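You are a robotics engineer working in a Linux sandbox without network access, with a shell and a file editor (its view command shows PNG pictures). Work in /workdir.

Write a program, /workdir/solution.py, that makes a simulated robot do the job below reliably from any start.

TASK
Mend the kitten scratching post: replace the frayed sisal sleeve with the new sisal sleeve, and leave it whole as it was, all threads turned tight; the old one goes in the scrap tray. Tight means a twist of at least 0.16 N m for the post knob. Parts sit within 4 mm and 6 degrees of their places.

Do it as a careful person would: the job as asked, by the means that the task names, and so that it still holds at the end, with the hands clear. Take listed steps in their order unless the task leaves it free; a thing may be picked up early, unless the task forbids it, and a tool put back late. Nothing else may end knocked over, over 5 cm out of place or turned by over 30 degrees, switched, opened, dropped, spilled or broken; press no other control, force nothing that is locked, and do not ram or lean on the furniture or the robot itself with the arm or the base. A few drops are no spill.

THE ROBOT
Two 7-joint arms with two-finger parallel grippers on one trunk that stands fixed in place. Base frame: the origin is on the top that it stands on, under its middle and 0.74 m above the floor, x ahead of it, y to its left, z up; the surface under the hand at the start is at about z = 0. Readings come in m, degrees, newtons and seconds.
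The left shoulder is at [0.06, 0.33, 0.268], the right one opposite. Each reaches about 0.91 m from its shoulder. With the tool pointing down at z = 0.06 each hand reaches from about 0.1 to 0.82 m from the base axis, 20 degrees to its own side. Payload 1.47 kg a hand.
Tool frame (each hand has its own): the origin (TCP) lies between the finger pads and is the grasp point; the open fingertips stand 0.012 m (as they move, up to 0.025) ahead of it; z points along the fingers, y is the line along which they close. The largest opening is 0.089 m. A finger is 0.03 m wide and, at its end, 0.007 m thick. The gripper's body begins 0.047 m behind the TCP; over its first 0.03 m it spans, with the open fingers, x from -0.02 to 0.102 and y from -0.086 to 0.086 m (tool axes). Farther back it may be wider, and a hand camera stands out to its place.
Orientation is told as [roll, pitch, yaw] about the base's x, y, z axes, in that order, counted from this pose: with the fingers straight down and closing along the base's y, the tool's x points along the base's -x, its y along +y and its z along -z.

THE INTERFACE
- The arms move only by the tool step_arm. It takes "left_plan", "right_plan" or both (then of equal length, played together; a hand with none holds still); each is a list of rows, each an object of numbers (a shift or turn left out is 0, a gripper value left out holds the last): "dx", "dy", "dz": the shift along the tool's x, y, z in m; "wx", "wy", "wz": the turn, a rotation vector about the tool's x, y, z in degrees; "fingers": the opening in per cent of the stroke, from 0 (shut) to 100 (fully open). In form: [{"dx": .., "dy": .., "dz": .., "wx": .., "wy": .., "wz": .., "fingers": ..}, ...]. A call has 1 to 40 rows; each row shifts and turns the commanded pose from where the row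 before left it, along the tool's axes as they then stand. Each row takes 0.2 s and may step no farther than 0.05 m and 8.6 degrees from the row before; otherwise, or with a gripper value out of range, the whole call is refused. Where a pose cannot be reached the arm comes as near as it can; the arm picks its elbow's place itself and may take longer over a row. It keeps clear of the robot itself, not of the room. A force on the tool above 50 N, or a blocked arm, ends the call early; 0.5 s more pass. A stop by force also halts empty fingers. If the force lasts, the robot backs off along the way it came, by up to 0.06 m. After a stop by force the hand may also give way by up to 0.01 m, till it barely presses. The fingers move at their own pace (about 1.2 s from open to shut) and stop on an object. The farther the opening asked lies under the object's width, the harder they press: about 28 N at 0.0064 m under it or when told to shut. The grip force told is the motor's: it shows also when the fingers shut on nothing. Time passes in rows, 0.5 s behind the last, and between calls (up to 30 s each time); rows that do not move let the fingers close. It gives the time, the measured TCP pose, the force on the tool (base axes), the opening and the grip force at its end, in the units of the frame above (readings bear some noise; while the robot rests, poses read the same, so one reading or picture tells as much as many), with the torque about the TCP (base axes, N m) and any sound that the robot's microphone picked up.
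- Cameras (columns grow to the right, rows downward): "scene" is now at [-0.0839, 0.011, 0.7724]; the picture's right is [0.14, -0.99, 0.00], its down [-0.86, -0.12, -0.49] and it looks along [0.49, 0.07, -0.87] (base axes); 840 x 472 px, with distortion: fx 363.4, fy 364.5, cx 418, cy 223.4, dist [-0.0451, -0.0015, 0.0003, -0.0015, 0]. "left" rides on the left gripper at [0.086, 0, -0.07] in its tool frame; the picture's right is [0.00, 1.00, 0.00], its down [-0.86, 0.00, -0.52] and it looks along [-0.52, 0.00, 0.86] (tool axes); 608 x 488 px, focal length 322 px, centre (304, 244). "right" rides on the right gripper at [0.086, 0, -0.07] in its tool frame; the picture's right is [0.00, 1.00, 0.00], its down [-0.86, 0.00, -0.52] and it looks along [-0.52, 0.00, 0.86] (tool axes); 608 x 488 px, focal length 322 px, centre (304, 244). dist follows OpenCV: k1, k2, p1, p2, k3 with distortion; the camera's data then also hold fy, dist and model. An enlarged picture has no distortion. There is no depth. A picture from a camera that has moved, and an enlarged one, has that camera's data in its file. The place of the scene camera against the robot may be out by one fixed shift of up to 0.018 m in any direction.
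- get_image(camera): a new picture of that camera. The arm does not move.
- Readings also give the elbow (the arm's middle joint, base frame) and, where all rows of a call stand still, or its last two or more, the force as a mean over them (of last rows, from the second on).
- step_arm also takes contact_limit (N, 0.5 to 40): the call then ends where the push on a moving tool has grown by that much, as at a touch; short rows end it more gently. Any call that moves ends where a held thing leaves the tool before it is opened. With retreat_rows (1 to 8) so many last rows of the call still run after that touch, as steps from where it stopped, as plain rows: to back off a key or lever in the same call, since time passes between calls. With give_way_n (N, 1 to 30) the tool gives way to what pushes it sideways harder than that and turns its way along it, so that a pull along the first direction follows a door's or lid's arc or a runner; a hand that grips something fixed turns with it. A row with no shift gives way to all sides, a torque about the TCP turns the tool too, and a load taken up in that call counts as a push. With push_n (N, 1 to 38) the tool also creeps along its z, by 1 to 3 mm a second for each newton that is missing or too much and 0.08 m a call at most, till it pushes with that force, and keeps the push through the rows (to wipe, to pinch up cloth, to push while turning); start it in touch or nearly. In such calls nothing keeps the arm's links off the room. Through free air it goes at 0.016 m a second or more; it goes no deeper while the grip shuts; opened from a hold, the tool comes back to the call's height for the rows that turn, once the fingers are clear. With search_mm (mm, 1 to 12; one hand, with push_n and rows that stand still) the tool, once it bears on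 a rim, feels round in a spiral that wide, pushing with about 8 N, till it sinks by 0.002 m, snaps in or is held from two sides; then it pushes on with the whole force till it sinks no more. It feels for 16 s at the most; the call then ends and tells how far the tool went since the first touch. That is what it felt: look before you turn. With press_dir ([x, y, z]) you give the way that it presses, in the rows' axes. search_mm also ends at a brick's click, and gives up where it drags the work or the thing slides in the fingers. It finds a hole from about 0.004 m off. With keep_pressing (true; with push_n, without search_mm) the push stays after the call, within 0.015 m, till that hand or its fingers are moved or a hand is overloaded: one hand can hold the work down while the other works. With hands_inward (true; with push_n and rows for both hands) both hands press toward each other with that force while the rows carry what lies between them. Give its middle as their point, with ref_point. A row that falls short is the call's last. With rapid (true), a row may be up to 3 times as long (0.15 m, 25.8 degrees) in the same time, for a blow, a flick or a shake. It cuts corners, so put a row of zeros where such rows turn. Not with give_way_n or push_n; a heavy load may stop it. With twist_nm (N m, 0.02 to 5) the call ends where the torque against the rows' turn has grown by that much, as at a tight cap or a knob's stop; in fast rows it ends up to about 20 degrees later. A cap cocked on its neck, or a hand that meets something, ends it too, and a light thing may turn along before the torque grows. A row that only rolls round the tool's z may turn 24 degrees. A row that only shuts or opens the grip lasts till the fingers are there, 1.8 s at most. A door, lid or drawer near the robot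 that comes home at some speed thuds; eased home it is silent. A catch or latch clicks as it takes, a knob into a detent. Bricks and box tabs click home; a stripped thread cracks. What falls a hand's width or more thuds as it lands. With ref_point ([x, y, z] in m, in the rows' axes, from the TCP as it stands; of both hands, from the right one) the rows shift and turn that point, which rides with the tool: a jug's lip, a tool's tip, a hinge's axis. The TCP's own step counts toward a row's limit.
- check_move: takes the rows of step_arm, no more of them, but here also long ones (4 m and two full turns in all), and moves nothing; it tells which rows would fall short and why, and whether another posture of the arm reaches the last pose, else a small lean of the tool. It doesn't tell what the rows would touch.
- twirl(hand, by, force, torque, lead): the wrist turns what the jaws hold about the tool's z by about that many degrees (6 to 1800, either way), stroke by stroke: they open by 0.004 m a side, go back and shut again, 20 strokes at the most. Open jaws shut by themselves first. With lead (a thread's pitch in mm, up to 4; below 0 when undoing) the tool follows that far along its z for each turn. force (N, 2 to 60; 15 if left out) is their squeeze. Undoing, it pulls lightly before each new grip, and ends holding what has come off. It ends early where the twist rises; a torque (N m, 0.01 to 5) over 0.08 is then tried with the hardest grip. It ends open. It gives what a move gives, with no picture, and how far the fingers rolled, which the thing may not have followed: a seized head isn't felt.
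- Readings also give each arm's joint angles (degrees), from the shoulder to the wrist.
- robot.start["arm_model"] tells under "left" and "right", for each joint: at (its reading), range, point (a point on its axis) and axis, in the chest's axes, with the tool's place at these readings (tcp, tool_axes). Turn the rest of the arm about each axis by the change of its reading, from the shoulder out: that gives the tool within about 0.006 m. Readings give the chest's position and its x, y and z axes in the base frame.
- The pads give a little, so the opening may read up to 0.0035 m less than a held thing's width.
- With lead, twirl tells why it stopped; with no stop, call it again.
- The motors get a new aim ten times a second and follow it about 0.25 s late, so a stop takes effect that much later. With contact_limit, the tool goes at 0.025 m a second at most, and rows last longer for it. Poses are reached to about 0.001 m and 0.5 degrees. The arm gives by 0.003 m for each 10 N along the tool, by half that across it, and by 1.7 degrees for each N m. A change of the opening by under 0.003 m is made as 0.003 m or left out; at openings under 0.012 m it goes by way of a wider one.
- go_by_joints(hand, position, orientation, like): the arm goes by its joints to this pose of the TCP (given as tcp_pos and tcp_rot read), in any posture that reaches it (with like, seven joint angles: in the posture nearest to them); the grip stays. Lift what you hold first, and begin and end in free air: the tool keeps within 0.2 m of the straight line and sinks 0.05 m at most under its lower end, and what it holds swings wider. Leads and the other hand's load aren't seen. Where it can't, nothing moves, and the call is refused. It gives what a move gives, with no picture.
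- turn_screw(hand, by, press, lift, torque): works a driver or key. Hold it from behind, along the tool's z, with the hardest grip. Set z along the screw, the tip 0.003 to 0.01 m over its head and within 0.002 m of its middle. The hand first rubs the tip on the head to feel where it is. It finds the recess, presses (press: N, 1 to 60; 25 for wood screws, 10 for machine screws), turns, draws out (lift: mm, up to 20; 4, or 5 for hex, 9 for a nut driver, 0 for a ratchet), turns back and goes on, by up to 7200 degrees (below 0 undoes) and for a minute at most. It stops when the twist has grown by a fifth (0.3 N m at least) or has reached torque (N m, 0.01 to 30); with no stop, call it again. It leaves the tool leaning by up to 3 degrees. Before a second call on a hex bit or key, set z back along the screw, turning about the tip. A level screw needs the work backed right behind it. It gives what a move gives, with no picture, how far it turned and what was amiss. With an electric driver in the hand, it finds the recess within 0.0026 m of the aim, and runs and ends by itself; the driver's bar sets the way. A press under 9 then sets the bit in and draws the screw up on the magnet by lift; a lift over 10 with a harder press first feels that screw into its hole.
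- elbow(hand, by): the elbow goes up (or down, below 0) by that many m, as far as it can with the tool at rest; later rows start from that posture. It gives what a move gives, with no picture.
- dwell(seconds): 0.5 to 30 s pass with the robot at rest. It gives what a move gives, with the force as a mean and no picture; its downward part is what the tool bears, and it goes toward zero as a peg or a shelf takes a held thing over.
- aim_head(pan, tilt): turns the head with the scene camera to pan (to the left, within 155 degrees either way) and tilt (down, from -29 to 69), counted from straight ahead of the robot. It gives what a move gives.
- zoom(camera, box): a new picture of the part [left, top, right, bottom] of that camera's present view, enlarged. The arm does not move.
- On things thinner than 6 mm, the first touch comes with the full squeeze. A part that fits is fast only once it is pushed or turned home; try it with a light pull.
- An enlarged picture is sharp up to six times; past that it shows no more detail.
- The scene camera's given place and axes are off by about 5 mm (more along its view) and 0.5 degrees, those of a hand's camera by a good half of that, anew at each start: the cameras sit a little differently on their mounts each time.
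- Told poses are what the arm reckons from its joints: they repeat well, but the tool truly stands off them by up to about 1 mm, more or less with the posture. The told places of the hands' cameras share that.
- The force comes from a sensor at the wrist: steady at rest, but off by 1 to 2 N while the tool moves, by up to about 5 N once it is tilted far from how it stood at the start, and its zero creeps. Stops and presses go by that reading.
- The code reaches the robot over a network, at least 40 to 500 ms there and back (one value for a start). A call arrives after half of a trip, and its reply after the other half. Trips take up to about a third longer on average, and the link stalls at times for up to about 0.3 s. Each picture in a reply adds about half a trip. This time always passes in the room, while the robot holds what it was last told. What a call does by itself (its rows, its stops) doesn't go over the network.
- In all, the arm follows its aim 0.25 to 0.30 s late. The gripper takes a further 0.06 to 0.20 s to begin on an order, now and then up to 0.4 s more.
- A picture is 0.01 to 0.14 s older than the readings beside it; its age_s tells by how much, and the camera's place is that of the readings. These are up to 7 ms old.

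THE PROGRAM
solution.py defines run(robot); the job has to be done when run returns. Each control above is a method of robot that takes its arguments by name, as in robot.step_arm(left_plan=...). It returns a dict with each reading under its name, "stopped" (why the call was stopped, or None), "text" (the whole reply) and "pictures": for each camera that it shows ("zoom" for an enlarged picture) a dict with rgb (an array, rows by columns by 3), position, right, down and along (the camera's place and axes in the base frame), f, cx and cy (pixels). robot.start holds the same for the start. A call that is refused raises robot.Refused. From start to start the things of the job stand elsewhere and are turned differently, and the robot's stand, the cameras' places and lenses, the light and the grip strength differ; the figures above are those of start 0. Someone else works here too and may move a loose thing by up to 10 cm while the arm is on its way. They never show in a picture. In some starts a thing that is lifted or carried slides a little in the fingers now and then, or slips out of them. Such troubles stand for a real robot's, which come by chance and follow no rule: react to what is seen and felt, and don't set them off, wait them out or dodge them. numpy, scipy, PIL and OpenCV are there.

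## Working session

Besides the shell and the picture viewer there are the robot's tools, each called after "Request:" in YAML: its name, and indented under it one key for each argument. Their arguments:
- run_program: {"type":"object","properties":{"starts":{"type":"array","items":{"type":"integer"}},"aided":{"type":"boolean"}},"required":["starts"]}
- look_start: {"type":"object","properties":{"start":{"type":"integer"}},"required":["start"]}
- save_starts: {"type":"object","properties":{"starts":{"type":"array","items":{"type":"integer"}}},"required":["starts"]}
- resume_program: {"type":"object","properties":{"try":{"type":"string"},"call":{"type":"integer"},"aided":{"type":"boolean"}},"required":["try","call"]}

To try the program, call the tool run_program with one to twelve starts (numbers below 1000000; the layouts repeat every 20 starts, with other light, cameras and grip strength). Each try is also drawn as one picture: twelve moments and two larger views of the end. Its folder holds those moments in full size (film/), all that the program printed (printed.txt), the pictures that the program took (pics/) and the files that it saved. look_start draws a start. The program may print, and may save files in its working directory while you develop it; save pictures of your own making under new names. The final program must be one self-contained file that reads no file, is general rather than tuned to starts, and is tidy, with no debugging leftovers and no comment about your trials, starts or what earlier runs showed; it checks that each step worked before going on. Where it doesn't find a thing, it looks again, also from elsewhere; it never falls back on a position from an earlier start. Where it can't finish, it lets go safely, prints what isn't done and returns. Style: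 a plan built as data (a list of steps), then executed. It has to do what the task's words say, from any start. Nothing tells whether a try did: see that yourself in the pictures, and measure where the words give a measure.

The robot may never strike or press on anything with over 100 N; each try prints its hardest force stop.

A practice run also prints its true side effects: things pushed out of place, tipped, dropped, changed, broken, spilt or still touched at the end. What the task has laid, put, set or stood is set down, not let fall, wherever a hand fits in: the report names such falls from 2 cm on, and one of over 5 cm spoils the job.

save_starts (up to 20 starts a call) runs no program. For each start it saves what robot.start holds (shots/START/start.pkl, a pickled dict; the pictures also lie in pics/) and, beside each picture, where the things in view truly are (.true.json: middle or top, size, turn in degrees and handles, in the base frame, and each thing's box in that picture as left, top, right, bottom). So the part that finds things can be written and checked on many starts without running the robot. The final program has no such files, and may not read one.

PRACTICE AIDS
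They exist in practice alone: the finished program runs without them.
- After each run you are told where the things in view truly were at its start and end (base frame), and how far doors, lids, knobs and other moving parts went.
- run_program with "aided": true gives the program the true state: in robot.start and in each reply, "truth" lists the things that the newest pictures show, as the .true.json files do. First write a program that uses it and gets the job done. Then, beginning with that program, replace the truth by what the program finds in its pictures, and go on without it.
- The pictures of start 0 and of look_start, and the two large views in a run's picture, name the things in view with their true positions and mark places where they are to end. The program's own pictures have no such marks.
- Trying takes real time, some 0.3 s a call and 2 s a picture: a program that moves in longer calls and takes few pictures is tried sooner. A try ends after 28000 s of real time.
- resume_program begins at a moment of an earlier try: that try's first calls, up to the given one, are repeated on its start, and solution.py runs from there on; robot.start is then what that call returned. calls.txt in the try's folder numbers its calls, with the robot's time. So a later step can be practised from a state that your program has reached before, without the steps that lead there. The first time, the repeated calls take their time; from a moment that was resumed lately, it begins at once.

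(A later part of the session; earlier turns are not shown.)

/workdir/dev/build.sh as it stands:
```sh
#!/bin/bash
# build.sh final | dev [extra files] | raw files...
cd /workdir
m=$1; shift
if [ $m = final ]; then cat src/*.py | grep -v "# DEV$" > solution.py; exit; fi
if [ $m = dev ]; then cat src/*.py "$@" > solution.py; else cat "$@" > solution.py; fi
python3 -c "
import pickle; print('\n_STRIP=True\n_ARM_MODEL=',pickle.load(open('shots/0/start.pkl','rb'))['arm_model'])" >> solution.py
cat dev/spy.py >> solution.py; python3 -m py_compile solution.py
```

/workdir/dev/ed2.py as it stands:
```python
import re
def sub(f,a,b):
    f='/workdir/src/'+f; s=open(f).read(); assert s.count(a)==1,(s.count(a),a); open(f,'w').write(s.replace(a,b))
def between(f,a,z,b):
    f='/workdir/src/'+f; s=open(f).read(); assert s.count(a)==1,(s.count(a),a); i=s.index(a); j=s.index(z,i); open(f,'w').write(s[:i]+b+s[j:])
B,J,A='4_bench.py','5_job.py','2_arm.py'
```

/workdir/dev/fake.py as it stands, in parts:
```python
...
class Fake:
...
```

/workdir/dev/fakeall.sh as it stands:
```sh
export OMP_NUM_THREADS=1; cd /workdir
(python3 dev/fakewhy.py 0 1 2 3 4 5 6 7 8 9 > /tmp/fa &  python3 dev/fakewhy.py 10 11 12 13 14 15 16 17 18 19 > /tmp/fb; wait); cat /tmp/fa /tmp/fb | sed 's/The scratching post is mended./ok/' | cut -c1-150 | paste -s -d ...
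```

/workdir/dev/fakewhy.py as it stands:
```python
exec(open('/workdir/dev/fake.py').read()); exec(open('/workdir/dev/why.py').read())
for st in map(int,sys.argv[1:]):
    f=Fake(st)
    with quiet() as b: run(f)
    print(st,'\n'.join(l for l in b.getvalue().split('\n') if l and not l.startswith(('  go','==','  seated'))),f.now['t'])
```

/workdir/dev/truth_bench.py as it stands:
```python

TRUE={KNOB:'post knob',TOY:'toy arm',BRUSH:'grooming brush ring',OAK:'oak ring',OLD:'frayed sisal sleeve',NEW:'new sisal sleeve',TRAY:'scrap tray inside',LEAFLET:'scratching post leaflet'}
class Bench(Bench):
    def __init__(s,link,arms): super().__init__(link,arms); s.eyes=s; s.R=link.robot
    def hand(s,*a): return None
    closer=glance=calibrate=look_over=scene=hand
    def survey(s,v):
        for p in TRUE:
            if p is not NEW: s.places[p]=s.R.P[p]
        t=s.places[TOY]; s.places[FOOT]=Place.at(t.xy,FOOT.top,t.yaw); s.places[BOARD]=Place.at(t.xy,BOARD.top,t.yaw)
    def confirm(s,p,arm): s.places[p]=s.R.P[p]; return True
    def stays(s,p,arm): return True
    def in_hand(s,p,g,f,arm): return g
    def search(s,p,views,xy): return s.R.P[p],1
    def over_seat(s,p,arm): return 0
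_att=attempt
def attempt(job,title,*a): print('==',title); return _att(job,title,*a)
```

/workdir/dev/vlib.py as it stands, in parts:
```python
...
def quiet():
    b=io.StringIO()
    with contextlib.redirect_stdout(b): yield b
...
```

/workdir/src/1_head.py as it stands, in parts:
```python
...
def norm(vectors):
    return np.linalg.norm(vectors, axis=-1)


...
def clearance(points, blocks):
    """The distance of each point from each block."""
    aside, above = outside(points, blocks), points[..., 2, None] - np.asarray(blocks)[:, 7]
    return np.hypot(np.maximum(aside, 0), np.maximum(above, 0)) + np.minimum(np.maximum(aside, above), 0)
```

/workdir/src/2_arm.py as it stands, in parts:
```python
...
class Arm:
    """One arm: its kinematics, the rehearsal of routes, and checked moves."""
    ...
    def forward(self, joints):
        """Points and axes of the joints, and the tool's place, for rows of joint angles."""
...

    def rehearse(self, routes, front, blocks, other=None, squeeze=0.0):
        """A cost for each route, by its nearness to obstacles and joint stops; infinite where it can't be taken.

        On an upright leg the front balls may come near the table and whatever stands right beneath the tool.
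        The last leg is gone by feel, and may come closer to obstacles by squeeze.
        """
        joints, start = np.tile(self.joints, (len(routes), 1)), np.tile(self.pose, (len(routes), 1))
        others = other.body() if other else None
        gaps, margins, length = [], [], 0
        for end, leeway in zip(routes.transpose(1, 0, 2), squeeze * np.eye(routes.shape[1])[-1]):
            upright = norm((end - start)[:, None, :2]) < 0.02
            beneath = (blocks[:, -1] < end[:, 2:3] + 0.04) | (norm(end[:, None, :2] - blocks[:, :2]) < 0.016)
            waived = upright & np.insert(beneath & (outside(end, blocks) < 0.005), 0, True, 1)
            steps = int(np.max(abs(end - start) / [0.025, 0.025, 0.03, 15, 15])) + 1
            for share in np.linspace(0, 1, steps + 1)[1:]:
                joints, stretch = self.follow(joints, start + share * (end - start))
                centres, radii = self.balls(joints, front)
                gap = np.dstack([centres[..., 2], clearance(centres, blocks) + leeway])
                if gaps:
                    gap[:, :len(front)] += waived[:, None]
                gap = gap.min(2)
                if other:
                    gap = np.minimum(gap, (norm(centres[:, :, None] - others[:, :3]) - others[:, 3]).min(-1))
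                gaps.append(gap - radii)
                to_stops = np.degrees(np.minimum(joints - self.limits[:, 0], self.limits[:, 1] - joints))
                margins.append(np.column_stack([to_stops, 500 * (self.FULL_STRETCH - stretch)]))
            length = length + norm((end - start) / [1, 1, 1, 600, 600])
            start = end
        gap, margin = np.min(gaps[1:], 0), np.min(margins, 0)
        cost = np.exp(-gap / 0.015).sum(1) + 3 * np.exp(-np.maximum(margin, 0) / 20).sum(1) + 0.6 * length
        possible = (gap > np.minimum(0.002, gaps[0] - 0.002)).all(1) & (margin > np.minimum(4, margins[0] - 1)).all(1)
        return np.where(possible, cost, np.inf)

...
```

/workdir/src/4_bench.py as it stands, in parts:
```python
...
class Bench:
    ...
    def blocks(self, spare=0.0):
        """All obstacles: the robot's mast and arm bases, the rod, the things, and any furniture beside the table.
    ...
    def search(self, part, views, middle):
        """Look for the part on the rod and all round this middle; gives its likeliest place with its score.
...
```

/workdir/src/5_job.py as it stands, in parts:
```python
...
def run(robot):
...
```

```bash
cd /workdir && ls runs/037_start129 runs/038_start129; cat dev/ln.sh; head -12 runs/038_start129/log.txt 2>/dev/null | cut -c1-260; cat dev/fake.py | head -90
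```

```text
runs/037_start129:
calls.txt
film
film.png
pics
printed.txt
solution.py

runs/038_start129:
calls.txt
film
film.png
log.txt
pics
pics.pkl
printed.txt
solution.py
#!/bin/bash
# ln.sh run from to [q]: compact log lines (q keeps joints)
sed -n "$2,$3p" /workdir/runs/$1/log.txt | grep -v "check every\|^  recheck\|^  over [lps].*[0-9] $" | { [ -n "$4" ] && cat || sed 's/ q \[[^]]*\]//'; } | sed "s/^ *//; s/step_ //; s/ t[0-9.]* / /; s/, /,/g; s/\b0\././g; s/stopped in row [0-9]* ([a-z]* hand): //; s/{'camera': '\(.\)[a-z]*'}/\1/; s/ stops so far.*N//; s/the //g; s/  */ /g" | cut -c1-170
== find the post, the tray and the leaflet 0.0
   #1 check every row is in reach
   #2 step_ r t8.2 [0.2492, -0.6596, 0.48] [-0.1, 0.0, 120.0] F [-0.2, -0.3, 0.2] w 0.0887 0.1 q [-10, -16, -38, 87, -10, 106, 10] 
   #3 check every row is in reach
   #4 step_ l t16.5 [0.3041, 0.6206, 0.4808] [0.0, 0.0, -129.8] F [0.0, -0.2, 0.2] w 0.0887 0.1 q [-2, -16, -37, 87, -10, 106, 10] 
   #5 aim_h r t17.8 [0.2496, -0.6591, 0.4802] [0.0, 0.2, 120.1] F [-0.2, -0.1, 0.1] w 0.0887 0.0 q [-10, -16, -38, 87, -10, 106, 10] 
   #6 pic0 {'camera': 'scene'} find the post, the tray and the leaflet
  cast scene 51 [ 0.   -0.    0.01]
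  survey leaflet [ 0.385 -0.338] -178.4 0.39
  survey scrap tray [0.271 0.002] 90.5 0.67
  survey toy arm [0.468 0.003] -0.1 0.31
  survey post's foot [0.468 0.004] 0.8 0.46
# crude kinematic stand-in for the robot, to shake out coding errors and route planning.  fake.py v|q starts...
exec(open('/workdir/dev/vlib.py').read()); exec(open('/workdir/dev/truth_bench.py').read())
class Fake:
    class Refused(Exception): pass
    def __init__(s,st):
        s.start,s.T=load(st); s.now=dict(s.start); t=s.T['toy arm']; c=np.array(t['centre'][:2]); s.post=c
        s.T.setdefault('scrap tray inside',dict(centre=[*(c+.198*heading(t['yaw'])),.026],yaw=t['yaw']))
        s.T.setdefault('scratching post leaflet',dict(centre=[*(c+.27*heading(t['yaw']+90)),.026],yaw=t['yaw']))
        s.T.setdefault('new sisal sleeve',dict(centre=[*(c-.17*heading(t['yaw'])),.085],yaw=t['yaw'],tilt=0))
        for p in (KNOB,BRUSH,OAK,OLD): s.T.setdefault(TRUE[p],dict(centre=[*c,p.seat+p.height/2],yaw=t['yaw'],tilt=0))
        s.P={p:true(dict(truth=s.T),p) for p in TRUE}
        s.link=Link(s); s.link.now=s.now; s.A={h:Arm(s.link,h) for h in('left','right')}; s.held=None; s.hook=lambda:None
    def check_move(s,**k): return {'text':'ok'}
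    def go_by_joints(s,hand,like,**k):
        a=s.A[hand]; q=np.radians(like)[None]; p=a.pose[None]
        for _ in range(5): q,_m=a.follow(q,p)
        s.now[hand+'_joint angles']=np.degrees(q[0]); print('  untwist'); return dict(s.now,stopped=None)
    def grab(s,h):
        a=s.A[h]; p=min((p for p in TRUE if isinstance(p,Part)),key=lambda p:abs(norm(s.P[p].centre-a.tool.centre)-p.grip))
        s.held=(p,a.tool.inverse()@s.P[p]); s.now[h+'_width']=p.width; s.now[h+'_grasp_force']=25
    def twirl(s,hand,by,**k):
        if by<0: s.grab(hand)
        else: s.held=None; s.P[KNOB]=Place.at(s.post,.257); s.now[hand+'_tcp_pos']=np.r_[s.post,.272]
        return dict(s.now,stopped='come off, rose to the torque',**{'fingers rolled':2100})
    def step_arm(s,contact_limit=None,give_way_n=None,**k):
        (h,rows),=k.items(); h=h[:-5]; a=s.A[h]
        for r in rows:
            if 'fingers' in r:
                w=r['fingers']*.00089
                if len(r)==1 and w<s.now[h+'_width']-.001: s.grab(h)
                else:
                    if s.held and norm(s.P[s.held[0]].xy-s.post)>.01: p=s.held[0]; s.P[p]=levelled(p,s.P[p],.014*(norm(s.P[p].xy-s.P[TRAY].xy)<.05))
                    s.now[h+'_width']=w; s.held=None; s.now[h+'_grasp_force']=0
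            g=lambda *n:np.array([r.get(x,0) for x in n],float)
            t=a.tool@Place(g('dx','dy','dz'),Rotation.from_rotvec(g('wx','wy','wz'),degrees=True).as_matrix())
            s.now[h+'_tcp_pos']=t.centre; s.now[h+'_tcp_rot']=Rotation.from_matrix(t.axes@np.diag([-1,1,-1])).as_euler('xyz',degrees=True)
            a.aim=t; q,m=a.follow(a.joints,a.pose[None]); s.now[h+'_joint angles']=np.degrees(q[0]); s.now['t']=round(s.now['t']+.2,1)
            if s.held:
                p,gr=s.held; q=s.P[p]=t@gr
                if s.hook(): s.held=None; s.now[h+'_width']=.02; return dict(s.now,stopped='left the tool')
                fl=p.seat+(.007 if p is KNOB else 0) if norm(q.xy-s.post)<.01 else .014 if norm(q.xy-s.P[TRAY].xy)<.05 else 0
                d=fl-q.z+half_height(p,q.axis)
                if contact_limit and d>0:
                    s.now[h+'_tcp_pos']=t.centre+[0,0,d]; s.P[p]=a.tool@gr; return dict(s.now,stopped='as was asked')
        return dict(s.now,stopped=None)
_tr=Job.travel
def travel(s,*a,**k):
    g=_tr(s,*a,**k); print('  go',s.arm.side[0],np.round(g,2).tolist()); return g
Job.travel=travel
if sys.argv[0].endswith('fake.py'):
    for st in map(int,sys.argv[2:]):
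        t0=time.time(); f=Fake(st)
        try:
            with quiet() as b: run(f)
        finally: print(st,'\n'.join(l for l in b.getvalue().split('\n') if l and (sys.argv[1]=='v' or not l.startswith(('  ','==')))),f.now['t'],round(time.time()-t0))
```

```bash
cd /workdir && python3 - <<'E'
import re
prev=None
for i,l in enumerate(open('runs/038_start129/log.txt')):
    if l.startswith('=='): print(l.strip()[:60])
    m=re.search(r'step_ r .* q \[([^\]]*)\]',l)
    if m:
        q=[int(x) for x in m.group(1).split(',')]
        if prev is None or abs(q[0]-prev[0])>15 or q[0]<-60:
            print(i,re.sub(r' F .* q',' q',l.strip())[:120])
        prev=q
E
```

```text
== find the post, the tray and the leaflet 0.0
2 #2 step_ r t8.2 [0.2492, -0.6596, 0.48] [-0.1, 0.0, 120.0] q [-10, -16, -38, 87, -10, 106, 10]
== measure the post and the cameras 17.8
35 #25 step_ r t66.7 [0.468, 0.0048, 0.4396] [0.0, 0.1, 129.3] q [20, 18, 28, 60, -9, 104, 95]
== find the new sleeve 79.1
51 #37 step_ r t92.8 [0.3046, -0.6214, 0.4795] [-0.1, 0.0, 130.2] q [-48, -12, -1, 87, 0, 104, 0]
54 #40 step_ r t99.8 [0.4703, 0.0703, 0.3594] [0.2, 19.8, 179.8] q [-66, -27, 98, 90, 15, 69, 34]
57 #43 step_ r t103.1 [0.4703, -0.0505, 0.359] [-0.1, 19.9, -179.8] q [-35, -24, 62, 111, 14, 63, 24]
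== unscrew the post knob and lay it aside 103.1
62 #46 step_ r t117.4 [0.4705, 0.0104, 0.315] [0.1, 0.2, -180.0] q [-85, -23, 111, 89, 21, 83, 25]
68 #49 step_ r t121.2 [0.4695, 0.0101, 0.3153] [0.0, 0.3, 180.0] q [-84, -22, 111, 89, 21, 83, 25]
69 #50 step_ r t123.8 [0.4696, 0.0103, 0.2721] [0.0, -0.2, -180.0] q [-84, -23, 113, 95, 22, 77, 24]
78 #55 step_ r t303.0 [0.4702, 0.0094, 0.3081] [-0.3, 0.2, 1.6] q [-89, -20, 118, 90, 18, 82, -154]
83 #58 step_ r t315.6 [0.4725, -0.1328, 0.0888] [0.0, 0.2, -119.9] q [-85, -29, 108, 128, 38, 49, -62]
85 #59 step_ r t318.4 [0.4724, -0.1329, 0.0384] [0.0, 0.1, -119.8] q [-93, -34, 118, 128, 46, 44, -67]
87 #60 step_ r t320.6 [0.4731, -0.1319, 0.0302] [0.0, 0.2, -119.9] q [-94, -36, 120, 128, 48, 43, -68] stopped in row 7 (ri
89 #61 step_ r t321.9 [0.4732, -0.132, 0.0302] [0.0, 0.2, -119.9] q [-94, -36, 120, 128, 48, 43, -68]
90 #62 step_ r t324.5 [0.4722, -0.1328, 0.1046] [0.0, 0.2, -119.9] q [-82, -28, 105, 128, 36, 51, -61]
== lay the toy arm aside 324.5
96 #65 step_ r t333.8 [0.3038, -0.6201, 0.4823] [0.1, 0.1, 130.2] q [-90, -14, 31, 87, 8, 106, -7]
== lay the brush ring aside 373.2
== lay the oak ring aside 415.0
== lay the frayed sleeve in the scrap tray 458.6
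== take what has fallen on the foot off it 509.4
== put the new sleeve on 509.4
235 #144 step_ r t528.0 [0.6355, -0.0176, 0.2332] [0.1, -49.9, 71.9] q [-112, -34, 118, 103, 89, 64, 77]
240 #146 step_ r t530.3 [0.6347, -0.0178, 0.233] [0.2, -49.8, 68.0] q [-109, -33, 117, 105, 90, 60, 79]
241 #147 step_ r t535.0 [0.6347, -0.0176, 0.134] [0.2, -49.9, 68.1] q [-115, -42, 125, 107, 102, 60, 68]
244 #149 step_ r t537.3 [0.6346, -0.0177, 0.1339] [0.1, -49.9, 68.1] q [-115, -42, 125, 107, 102, 60, 68]
247 #151 step_ r t540.3 [0.6341, -0.0176, 0.2065] [0.2, -49.8, 68.0] q [-111, -35, 120, 106, 93, 59, 76]
253 #154 step_ r t545.7 [0.469, 0.0108, 0.4199] [-0.1, -49.9, 108.4] q [-96, -9, 109, 94, 58, 90, 81]
262 #158 step_ r t549.9 [0.4692, 0.0108, 0.4199] [-0.1, -49.9, 108.4] q [-96, -9, 109, 94, 58, 90, 81]
263 #159 step_ r t552.9 [0.4697, 0.0104, 0.3682] [-0.1, -49.9, 108.4] q [-96, -9, 111, 102, 59, 85, 75]
265 #160 step_ r t553.9 [0.4698, 0.0103, 0.3683] [-0.1, -49.9, 108.4] q [-96, -9, 111, 101, 59, 85, 75]
266 #161 step_ r t557.0 [0.4699, 0.0106, 0.3462] [-0.1, -49.9, 108.3] q [-96, -10, 111, 104, 60, 83, 73]
268 #162 step_ r t565.2 [0.4699, 0.0099, 0.1627] [-0.5, -50.2, 107.7] q [-104, -29, 119, 117, 79, 80, 49]
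270 #163 step_ r t567.7 [0.4702, 0.0103, 0.1556] [-0.5, -50.2, 107.7] q [-105, -30, 119, 117, 80, 80, 48] stopped in row 9 (
272 #164 step_ r t569.3 [0.4706, 0.0101, 0.1557] [-0.1, -50.4, 107.4] q [-105, -30, 119, 116, 80, 81, 48] stopped in row 5 (
274 #165 step_ r t570.6 [0.4706, 0.0101, 0.1556] [-0.1, -50.4, 107.4] q [-105, -31, 119, 116, 80, 81, 48]
275 #166 step_ r t574.2 [0.471, 0.0108, 0.288] [-0.2, -50.4, 107.5] q [-95, -17, 108, 110, 67, 82, 65]
== put the oak ring back 574.2
283 #170 step_ r t582.8 [0.403, -0.1477, 0.1032] [-0.1, -0.2, 138.4] q [-86, 9, 114, 144, -12, 41, 78]
286 #172 step_ r t584.2 [0.4039, -0.1458, 0.1035] [0.1, 0.1, 137.0] q [-86, 8, 114, 143, -11, 41, 80]
287 #173 step_ r t588.0 [0.4038, -0.1462, 0.0284] [0.1, 0.0, 137.0] q [-93, -16, 124, 144, 28, 29, 51]
290 #175 step_ r t590.1 [0.4037, -0.1461, 0.0286] [0.1, 0.1, 137.0] q [-93, -16, 124, 144, 28, 29, 51]
292 #177 step_ r t593.0 [0.4044, -0.1456, 0.1068] [0.1, 0.0, 137.0] q [-83, 10, 111, 143, -14, 42, 82]
297 #180 step_ r t600.5 [0.4689, 0.01, 0.3151] [-0.1, -0.1, -71.7] q [-21, 34, 84, 88, -34, 89, -46]
== let go safely 617.2
331 #197 step_ r t635.1 [0.326, 0.152, 0.0868] [0.1, 4.5, -90.1] q [6, 43, 63, 110, -46, 53, 0]
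343 #204 step_ r t651.7 [0.3073, -0.6212, 0.4814] [0.4, -0.1, 130.1] q [-116, 53, 132, 81, -49, 129, 45]
== put the oak ring back 656.0
347 #207 step_ r t664.8 [0.3273, 0.1537, 0.1036] [-0.1, -0.1, -86.7] q [38, 26, 26, 106, -14, 51, -23]
362 #217 step_ r t681.1 [0.47, 0.0099, 0.3157] [-0.1, 0.2, -71.8] q [18, 12, 24, 89, -5, 80, -65]
== put the brush ring back 702.9
395 #233 step_ r t713.7 [0.3043, -0.6217, 0.4794] [-0.2, -0.1, 130.0] q [-28, -12, -18, 87, -4, 105, 4]
== put the toy arm back 798.4
== screw the post knob on tight 847.8
525 #307 step_ r t863.8 [0.4729, -0.1309, 0.1047] [0.0, 0.1, 102.8] q [-10, 10, 37, 129, -9, 43, 110]
568 #328 step_ r t1058.7 [0.471, 0.0109, 0.2739] [-0.6, -0.1, -110.0] q [20, 12, 22, 95, -4, 74, -27]
```

```bash
cd /workdir && cp -r src dev/src_039 && python3 - <<'E'
exec(open('/workdir/dev/ed2.py').read())
sub(A,'''    def rehearse(self, routes, front''','''    def shoulder_room(self, joints, blocks):
        """How far the housing that swings round beside the shoulder keeps from the blocks, its own base apart."""
        points, axes, _ = self.forward(joints)
        others = blocks[norm(blocks[:, :2] - self.shoulder) > 0.001]
        return clearance(points[:, 1] + self.LINK_RADIUS * axes[:, 1], others).min(1) - self.LINK_RADIUS

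    def rehearse(self, routes, front''')
sub(A,'''        gaps, margins, length = [], [], 0
''','''        gaps, margins, rooms, length = [], [], [], 0
''')
sub(A,'''500 * (self.FULL_STRETCH - stretch)]))
''','''500 * (self.FULL_STRETCH - stretch)]))
                rooms.append(self.shoulder_room(joints, blocks))
''')
sub(A,'''        possible = (gap > np''','''        cost += 2 * np.exp(-np.min(rooms, 0) / 0.01)
        possible = (gap > np''')
E
cat > /tmp/j1.py <<'E'
import sys
src=sys.argv.pop(1)
exec(open('/workdir/dev/fake.py').read())
for st in map(int,sys.argv[1:]):
    f=Fake(st); lo=[0,0]
    sa=f.step_arm
    def spy(**k):
        r=sa(**k); j=f.now['right_joint angles'][0]; lo[0]=min(lo[0],j); lo[1]+=j<-100; return r
    f.step_arm=spy
    if src=='old': Arm.shoulder_room=lambda s,j,b: np.ones(len(j))
    t0=time.time()
    with quiet() as b: run(f)
    print(src,st,'minJ1',round(lo[0]),lo[1],[l for l in b.getvalue().split('\n') if l and not l.startswith(('  ','=='))],f.now['t'],round(time.time()-t0))
E
export OMP_NUM_THREADS=1; (python3 /tmp/j1.py old 9 1009 1029 1049 9 1009 > /tmp/o1 2>&1 & python3 /tmp/j1.py new 9 1009 1029 1049 9 1009 > /tmp/o2 2>&1; wait); cat /tmp/o1 /tmp/o2 | cut -c1-220
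```

```text
old 9 minJ1 -121 3 ['screw the post knob on tight: AttributeError("\'NoneType\' object has no attribute \'hide\'")', 'screw the post knob on tight: AttributeError("\'NoneType\' object has no attribute \'hide\'")', 'screw
old 1009 minJ1 -122 1 ['screw the post knob on tight: AttributeError("\'NoneType\' object has no attribute \'hide\'")', 'screw the post knob on tight: AttributeError("\'NoneType\' object has no attribute \'hide\'")', 'sc
old 1029 minJ1 -119 1 ['screw the post knob on tight: AttributeError("\'NoneType\' object has no attribute \'hide\'")', 'screw the post knob on tight: AttributeError("\'NoneType\' object has no attribute \'hide\'")', 'sc
old 1049 minJ1 -54 0 ['screw the post knob on tight: AttributeError("\'NoneType\' object has no attribute \'hide\'")', 'screw the post knob on tight: AttributeError("\'NoneType\' object has no attribute \'hide\'")', 'scr
old 9 minJ1 -119 1 ['screw the post knob on tight: AttributeError("\'NoneType\' object has no attribute \'hide\'")', 'screw the post knob on tight: AttributeError("\'NoneType\' object has no attribute \'hide\'")', 'screw
old 1009 minJ1 -120 1 ['screw the post knob on tight: AttributeError("\'NoneType\' object has no attribute \'hide\'")', 'screw the post knob on tight: AttributeError("\'NoneType\' object has no attribute \'hide\'")', 'sc
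new 9 minJ1 -64 0 ['screw the post knob on tight: AttributeError("\'NoneType\' object has no attribute \'hide\'")', 'screw the post knob on tight: AttributeError("\'NoneType\' object has no attribute \'hide\'")', 'screw 
new 1009 minJ1 -63 0 ['screw the post knob on tight: AttributeError("\'NoneType\' object has no attribute \'hide\'")', 'screw the post knob on tight: AttributeError("\'NoneType\' object has no attribute \'hide\'")', 'scr
new 1029 minJ1 -51 0 ['screw the post knob on tight: AttributeError("\'NoneType\' object has no attribute \'hide\'")', 'screw the post knob on tight: AttributeError("\'NoneType\' object has no attribute \'hide\'")', 'scr
new 1049 minJ1 -120 1 ['screw the post knob on tight: AttributeError("\'NoneType\' object has no attribute \'hide\'")', 'screw the post knob on tight: AttributeError("\'NoneType\' object has no attribute \'hide\'")', 'sc
new 9 minJ1 -51 0 ['screw the post knob on tight: AttributeError("\'NoneType\' object has no attribute \'hide\'")', 'screw the post knob on tight: AttributeError("\'NoneType\' object has no attribute \'hide\'")', 'screw 
new 1009 minJ1 -120 1 ['screw the post knob on tight: AttributeError("\'NoneType\' object has no attribute \'hide\'")', 'screw the post knob on tight: AttributeError("\'NoneType\' object has no attribute \'hide\'")', 'sc
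```

```bash
cd /workdir && grep -n "^class\|def " dev/truth_bench.py | head -30; echo "Bench.review=lambda s:None" >> dev/truth_bench.py
cat > /tmp/j1.py <<'E'
import sys
src=sys.argv.pop(1)
exec(open('/workdir/dev/fake.py').read())
for st in map(int,sys.argv[1:]):
    f=Fake(st); lo=[0,[]]
    sa=f.step_arm
    def spy(**k):
        q0=np.round(f.now['right_joint angles']).astype(int).tolist()
        r=sa(**k); j=f.now['right_joint angles'][0]; lo[0]=min(lo[0],j)
        if j<-100: lo[1].append((f.now['t'],q0,np.round(f.now['right_tcp_pos'],2).tolist(),np.round(f.now['right_joint angles']).astype(int).tolist()))
        return r
    f.step_arm=spy
    if src=='old': Arm.shoulder_room=lambda s,j,b: np.ones(len(j))
    t0=time.time()
    with quiet() as b: run(f)
    print(src,st,'minJ1',round(lo[0]),lo[1][:2],[l for l in b.getvalue().split('\n') if l and not l.startswith(('  ','=='))],f.now['t'],round(time.time()-t0))
E
export OMP_NUM_THREADS=1; (python3 /tmp/j1.py old 9 1009 1029 1049 9 1009 > /tmp/o1 2>&1 & python3 /tmp/j1.py new 9 1009 1029 1049 9 1009 > /tmp/o2 2>&1; wait); cat /tmp/o1 /tmp/o2 | cut -c1-260
```

```text
3:class Bench(Bench):
4:    def __init__(s,link,arms): super().__init__(link,arms); s.eyes=s; s.R=link.robot
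5:    def hand(s,*a): return None
7:    def survey(s,v):
11:    def confirm(s,p,arm): s.places[p]=s.R.P[p]; return True
12:    def stays(s,p,arm): return True
13:    def in_hand(s,p,g,f,arm): return g
14:    def search(s,p,views,xy): return s.R.P[p],1
15:    def over_seat(s,p,arm): return 0
17:def attempt(job,title,*a): print('==',title); return _att(job,title,*a)
old 9 minJ1 -121 [(298.6, [-89, -21, 113, 128, 27, 47, 96], [0.47, -0.13, 0.03], [-101, -30, 127, 129, 40, 39, 87]), (298.8, [-101, -30, 127, 129, 40, 39, 87], [0.47, -0.13, 0.03], [-101, -30, 127, 129, 40, 39, 87])] ['The scratching post is mended.'] 314.0 34
old 1009 minJ1 -81 [] ['The scratching post is mended.'] 316.4 33
old 1029 minJ1 -46 [] ['The scratching post is mended.'] 299.4 33
old 1049 minJ1 -59 [] ['The scratching post is mended.'] 314.8 37
old 9 minJ1 -65 [] ['The scratching post is mended.'] 305.4 37
old 1009 minJ1 -84 [] ['The scratching post is mended.'] 314.4 33
new 9 minJ1 -64 [] ['The scratching post is mended.'] 314.2 36
new 1009 minJ1 -79 [] ['The scratching post is mended.'] 316.8 34
new 1029 minJ1 -46 [] ['The scratching post is mended.'] 299.4 34
new 1049 minJ1 -57 [] ['The scratching post is mended.'] 314.8 38
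new 9 minJ1 -51 [] ['The scratching post is mended.'] 310.4 38
new 1009 minJ1 -119 [(320.8, [-19, 28, 77, 89, -27, 85, 39], [0.3, -0.62, 0.48], [-119, 51, 132, 82, -46, 127, 43])] ['The scratching post is mended.'] 320.8 36
```

```bash
cd /workdir && python3 - <<'E'
exec(open('/workdir/dev/ed2.py').read())
sub(A,'''        cost += 2 * np.exp(-np.min(rooms, 0) / 0.01)
''','''        cost += np.minimum(2 * np.exp(-np.min(rooms, 0) / 0.01), 6)
''')
E
timeout 570 bash dev/fakeall.sh
```

```text
0 ok 312.0|1 ok 289.2|2 ok 339.0|3   untwist|ok 290.0|4 ok 308.8|5 ok 319.6|6 ok 315.4|7   untwist|ok 307.4|8 ok 319.2|9 ok 300.0|10 ok 318.8|11 ok 306.8|12 ok 321.2|13 ok 318.8|14 ok 300.6|15 ok 287.8|16   untwist|ok 332.8|17 ok 308.8|18 ok 309.4|19   untwist|  untwist|ok 300.2
```

```bash
cd /workdir && sed -n 176,410p src/4_bench.py | grep -v "# DEV"
```

```text
        ahead, behind = self.floor(xy[:, None] + np.multiply.outer([1, -1], steps[..., None] * heading(way)[:, None]))
        height, slope = np.full(len(xy), -1.0), np.zeros(len(xy))
        for i, j in np.ndindex(steps.shape[1], steps.shape[1]):
            pitch = (ahead[:, i] - behind[:, j]) / (steps[:, i] + steps[:, j])
            middle = behind[:, j] + pitch * steps[:, j]
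            height, slope = np.where(middle > height, [middle, pitch], [height, slope])
        return height, slope

    def resting_places(self, part, middle, reach):
        """Guesses at how the part has come to rest: flat or on its side, and leaning where the ground steps."""
        (low, high), shifts = np.add(self.table, [[-0.04, -0.21], [0.12, 0.21]]), np.arange(-reach, reach, 0.008)
        middle, long = np.clip(middle, low, high), part is TOY or part.height > 0.1
        rolls = (0, TOY_ON_SIDE, -TOY_ON_SIDE, 180) if part is TOY else (0, 90)
        spots = grid(middle[0] + shifts, middle[1] + shifts, np.arange(0, 180, 9 if long else 20), rolls)
        xy = spots[:, :2]
        spots = spots[(norm(xy - middle) < reach) & (norm(xy) > 0.06) & ((xy > low) & (xy < high)).all(1)]
        xy, yaw, roll = spots[:, :2], spots[:, 2], spots[:, 3]
        length, rolled = np.where(roll, part.height, part.width), Place.at((0, 0), 0, 90 * (part is TOY), roll)
        sticks = np.column_stack([xy, yaw + 90, np.maximum(length, TOY_LENGTH * (part is TOY))])
        height, slope = np.hstack([self.support(batch) for batch in batches(sticks, 40000)])
        z = height + np.hypot(1, slope) * depth_of(part, rolled)
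        places = Place.at(xy, z, yaw, np.degrees(np.arctan(slope))) @ rolled
        return places[(height < 0.06) & (abs(slope) < 1.5) & ((places.tilt > 1) | (yaw == 0) | (part is TOY))]

    def leaning_places(self, part, changed):
        """Guesses, drawn by lot, at how the part leans on something at the places that look changed."""
        (low, high), marks = np.add(self.table, [[-0.04, -0.1], [0.05, 0.1]]), skin(part)
        cells = grid(*map(np.arange, low, high, [0.008] * 2), np.arange(0.012, 0.05 + part.height / 2, 0.008))
        cells = Place.at(cells[:, :2], cells[:, 2])
        core = np.vstack([np.eye(3), -np.eye(3)]) * min(part.height, part.width) * 0.4
        cells = cells[np.argsort(-rate(lambda places: changed(places.points(core)), cells))[:8000]]
        turns = Rotation.from_quat(RANDOM.standard_normal((80 * len(cells.z), 4)))
        lots = Place(np.repeat(cells.centre, 80, 0), turns.as_matrix())
        lots = lots[abs(lots.z - half_height(part, lots.axis) - 0.02) < 0.025]
        return lots[np.argsort(-rate(lambda places: changed(places.points(marks)), lots))[:30000]]

    def places_on_rod(self, part):
        """Guesses at how the part has slid down the rod, and at how it has caught aslant on the stud."""
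        xy, turns = self.places[FOOT].xy, np.arange(0, 180, 9) if part is TOY else [0]
        top = max([FOOT.top] + [other.seat + other.height for other in self.stack])
        height, turn = grid(np.linspace(KNOB.seat, STUD_TOP, 5) if part is KNOB else [top], turns).T
        level = Place.at(xy, height + part.height / 2, turn)
        side, tilt, turn = grid(np.arange(0, 360, 30), [10, 20, 32], turns).T
        return level, Place.at(xy, ROD_TOP - 0.005, side, tilt) @ Place.at((0, 0), part.height / 2, turn - side)

    def lookouts(self, part):
        """Places from over which to look for the part."""
        (low, high), post = self.table, self.places[FOOT].xy
        near = self.last_seen.get(part, post) + 0.06 * heading([90, 270])
        return np.clip(np.vstack([near, post + 0.22 * heading([90, 270, 0, 180])]), low + [0.12, 0], high)

    # ---- looking

    def hide(self, views, spared, load=NO_BALLS):
        """Mark in these views what a hand's load and the known things, but for the spared ones, hide."""
        balls = [place.balls(cover(thing)) for thing, place in self.places.items() if thing not in spared]
        if FOOT in self.places and KNOB not in spared:
            balls.append(self.places[FOOT].balls(grid([0], [0], np.arange(0, ROD_TOP - FOOT.top, 0.01), [ROD_RADIUS])))
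        for view in views:
            view.hide(np.vstack([load, *balls]))

    def matcher(self, thing, views, within=None, load=NO_BALLS):
        """The thing's matcher in these views, without what is hidden and the places that other parts take up."""
        self.hide(views, (thing, within), load)
        match = matcher(thing, views)
        others = [part for part in self.places if isinstance(part, Part) and part not in (thing, within)]

        def measure(places, tolerance):
            taken = sum(is_within(part, self.places[part], places.centre) for part in others if isinstance(thing, Part))
            return match(places, tolerance) - taken

        return measure

    def survey(self, view):
        """Find the things of the job, save the new sleeve, in this view."""
        self.places, self.as_found = {}, view
        for thing, reach, step, period in SURVEY:
            xy = self.places[TOY].xy if TOY in self.places else (reach, 0.0)
            middle = Place.at(xy, TOY.seat + TOY.height / 2 if thing is TOY else thing.top)
            guesses = around(middle, reach, np.arange(0, period, 6), step)
            place, score = locate(self.matcher(thing, [view]), guesses, (step / 2, step / 2, 0, 0, 0, 3))
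            if score < LIKELY / 2:
                raise Trouble(f"the {thing.name} is not in sight")
            self.note(thing, place)
        self.toy_turn = wrap(self.places[TOY].yaw - self.places[FOOT].yaw)
        for part in (OLD, OAK, BRUSH, TOY, KNOB):
            self.note(part, self.seat(part))

    def calibrate(self, views):
        """Learn the post's exact place, and how the cameras sit, from the toy arm's balls and the foot."""
        toy, foot, sightings = self.places[TOY], self.places[FOOT], []
        for view in views:
            marks = [(BALL, point) for point in TOY_BALLS]
            for thing, point in marks + [(FOOT, np.array([0, 0, foot.z - toy.z]))] * (view.name == "scene"):
                measure = self.matcher(thing, [view], within=TOY)
                rough = Place(toy.points(point)[0], foot.axes)
                sight = np.linalg.svd((rough.centre - view.camera.centre)[None])[2].T
                aside = np.arange(-0.039, 0.04, 0.003)
                guesses = moved(rough, grid(aside[::4], aside, aside, [0], [0], [0]), sight)
                exact, score = locate(measure, guesses, (0.006, 0.002, 0.002, 0, 0, 0), sight, FINEST)
                if score > SURE:
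                    sightings.append((view, point, exact.centre))
        cameras = [view.name for view, _, _ in sightings]
        if cameras.count("scene") < 2 or len(cameras) - cameras.count("scene") < 4:
            raise Trouble("the toy arm's balls do not show clearly")
        toy = self.eyes.calibrate(toy, sightings)
        self.shift(FOOT, Place.at(toy.xy, foot.z, toy.yaw - self.toy_turn))
        grey = self.places[FOOT][None].points(skin(FOOT))
        for arm in self.arms:
            shown = [view.tones_at(grey) for view in views if view.name == arm.side]
            self.eyes.balance(arm.side, np.array([tone for tones, shows in shown for tone in tones[shows]]))
        for slab in (LEAFLET, TRAY, BOARD):
            self.note(slab, locate(self.matcher(slab, views), around(self.places[slab], 0.06, (-3, 0, 3)), ON_LEVEL)[0])
        foot, _ = refine(self.matcher(FOOT, views), self.places[FOOT], ON_LEVEL)
        self.toy_turn = wrap(toy.yaw - foot.yaw)
        self.shift(FOOT, Place.at(toy.xy, foot.z, foot.yaw))
        self.note(TOY, toy)

    def look_over(self, arm, load):
        """See whether the post, the tray or the leaflet has been moved."""
        views = [self.eyes.scene(), self.eyes.hand(arm)]
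        for slab in (LEAFLET, TRAY, FOOT):
            known = self.places[slab]
            measures = [self.matcher(slab, [view], load=load) for view in views[:1 if slab is LEAFLET else 2]]
            staying = max(measure(known[None], FINE)[0] for measure in measures)
            guesses = around(known, 0.12, np.arange(-30, 31, 6), 0.008)
            place, score = best_of(locate(measure, guesses, ON_LEVEL) for measure in measures)
            unsure = 0.02 if slab is LEAFLET else 0.03 * norm(arm.aim.xy - known.xy)
            if score > max(staying + BETTER, SURE) and norm(place.xy - known.xy) > unsure:
                self.shift(slab, place)

    def settle(self, part, measure, guesses):
        """The part's place and its score. It rests as one of the guesses does, unless the ground is uneven."""
        place, score = locate(measure, guesses, ON_LEVEL)
        rim = (part.width / 2 + 0.003) * heading(np.arange(0, 360, 30))
        even = np.ptp(self.floor(place.balls(part_balls(part))[:, None, :2] + rim)) == 0
        if even and score > SURE and abs(wrap(place.tilt, 90)) < 1:
            return place, score
        pivot = Place.at((0, 0), TOY_BALLS[0, 2])
        rolled = place @ pivot @ Place.at((0, 0), 0, 0, np.arange(0, 360, 10 if part is TOY else 360)) @ pivot.inverse()
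        return recheck(lambda places, tolerance: measure(places, tolerance) - 20 * sunk(part, places),
                       place, rolled, ANY_WAY)

    def confirm(self, part, arm):
        """With the hand over the part, see where exactly that is by now; tells whether it is in sight."""
        known, view = self.forget(part), self.eyes.hand(arm)
        measure = self.matcher(part, [view])
        turns = [0] if known.tilt < 1 and part is not TOY else np.arange(-24, 25, 8)
        place, score = self.settle(part, measure, around(known, 0.015, turns))
        if score < SURE + BETTER:
            other, other_score = self.settle(part, measure, self.resting_places(part, known.xy, 0.13))
            if other_score > max(score + BETTER, SURE):
                place, score = other, other_score
        self.note(part, knob_as_seen(place, view) if part is KNOB else place)
        if score < LIKELY:
            self.doubt(part)
        return part in self.places

    def stays(self, part, arm):
        """With the open fingers round the part, tell whether that is still in its place."""
        known = self.places[part]
        place, score = recheck(self.matcher(part, [self.eyes.hand(arm)]), known, around(known, 0.1), ON_LEVEL)
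        if score > SURE and norm(np.cross(place.centre - known.centre, known.axis)) > 0.004:
            self.note(part, place)
        return self.places[part] is known

    def over_seat(self, part, arm):
        """How far over its seat a part on the rod is seen to be."""
        seat = self.seat(part)
        guesses = Place.at(seat.xy, seat.z + np.arange(-0.003, 0.016, 0.001))
        place, score = locate(self.matcher(part, [self.eyes.hand(arm)]), guesses, (0.0002, 0.0002, 0.001, 0, 0, 0))
        return place.z - seat.z

    def review(self):
        """With the hands away, see how the foot and the toy arm on it are turned by now."""
        view = self.eyes.closer(np.r_[self.places[FOOT].xy, 0.1], 0.25)
        for thing, most in ((FOOT, 42), (TOY, 90)):
            guesses = around(self.places[thing], 0.01, np.arange(-most, most + 1, 6))
            place, score = locate(self.matcher(thing, [view]), guesses, ON_LEVEL)
            if score > SURE:
                self.shift(thing, place)

    def slid(self, part, place):
        """How far along its axis the scene camera sees a held sleeve to be from this place."""
        guesses = moved(place, grid([0], [0], np.arange(-0.048, 0.02, 0.003), [0], [-8, 0, 8], [0]), place.axes)
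        seen, score = locate(self.matcher(part, [self.eyes.closer(place.centre, 0.25)]), guesses,
                             (0.001, 0.002, 0.003, 0, 3, 0), place.axes)
        return (place.inverse() @ seen).z if score > SURE else 0.0

    def in_hand(self, part, grasp, first_sight, arm):
        """The held part's place in the tool frame. First_sight is its place and the view when the jaws had shut.

        A sleeve's ribs all look alike to the hand's camera, so the scene camera checks on one that has moved.
        """
        expected, measure = arm.tool @ grasp, tracker(part, *first_sight, self.eyes.hand(arm))
        place, score = track(part, measure, expected, 0.012)
        if part in SLEEVES and (score < 0.5 or norm(place.centre - expected.centre) > 0.001):
            slide = self.slid(part, place)
            if abs(slide) > 0.008:
                place, _ = track(part, measure, place @ Place.at((0, 0), slide), 0.003)
        return arm.tool.inverse() @ place

    def search(self, part, views, middle):
        """Look for the part on the rod and all round this middle; gives its likeliest place with its score.

        A part that has gone astray is likelier where the first view, the scene camera's, shows a change.
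        """
        match, marks, astray = self.matcher(part, views), skin(part), part in self.last_seen
        changed = novelty(self.as_found, views[0])

        def measure(places, tolerance):
            doubts = sum((norm(places.centre - doubted.centre) < 0.02) & (abs(places.axis @ doubted.axis) > 0.9)
                         for doubted in self.doubts)
            off_rod = norm(places.xy - self.places[FOOT].xy) > 2 * ROD_RADIUS
            return match(places, tolerance) - BETTER * (doubts + astray * off_rod * (1 - changed(places.points(marks))))

        level, aslant = self.places_on_rod(part)
        place, score = best_of([self.settle(part, measure, self.resting_places(part, middle, 0.4)),
                                locate(measure, level, np.multiply(ON_LEVEL, 0.4))])
        if astray:
            place, score = recheck(measure, place, aslant, ANY_WAY)
            place, score = recheck(measure, place, self.leaning_places(part, changed), np.multiply(ANY_WAY, 1.5))
        return place, score
```

```bash
cd /workdir && bash dev/build.sh final && cp solution.py dev/final_040.py && diff dev/final_039.py solution.py; awk 'length>120' solution.py | wc -l; grep -n -E "open\(|pickle|imwrite|print\(" solution.py; rm -rf runs/039_*/pics; df -h /workdir | tail -1
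```

```text
377a378,383
>     def shoulder_room(self, joints, blocks):
>         """How far the housing that swings round beside the shoulder keeps from the blocks, its own base apart."""
>         points, axes, _ = self.forward(joints)
>         others = blocks[norm(blocks[:, :2] - self.shoulder) > 0.001]
>         return clearance(points[:, 1] + self.LINK_RADIUS * axes[:, 1], others).min(1) - self.LINK_RADIUS
> 
386c392
<         gaps, margins, length = [], [], 0
---
>         gaps, margins, rooms, length = [], [], [], 0
403a410
>                 rooms.append(self.shoulder_room(joints, blocks))
407a415
>         cost += np.minimum(2 * np.exp(-np.min(rooms, 0) / 0.01), 6)
0
2004:        print(f"{title}: {error if isinstance(error, Trouble) else repr(error)}")
2018:            print("Not done: " + "; ".join(title for title, *_ in PLAN[index:]))
2020:    print("The scratching post is mended.")
/dev/vda        252G   11G   71G  13% /
```

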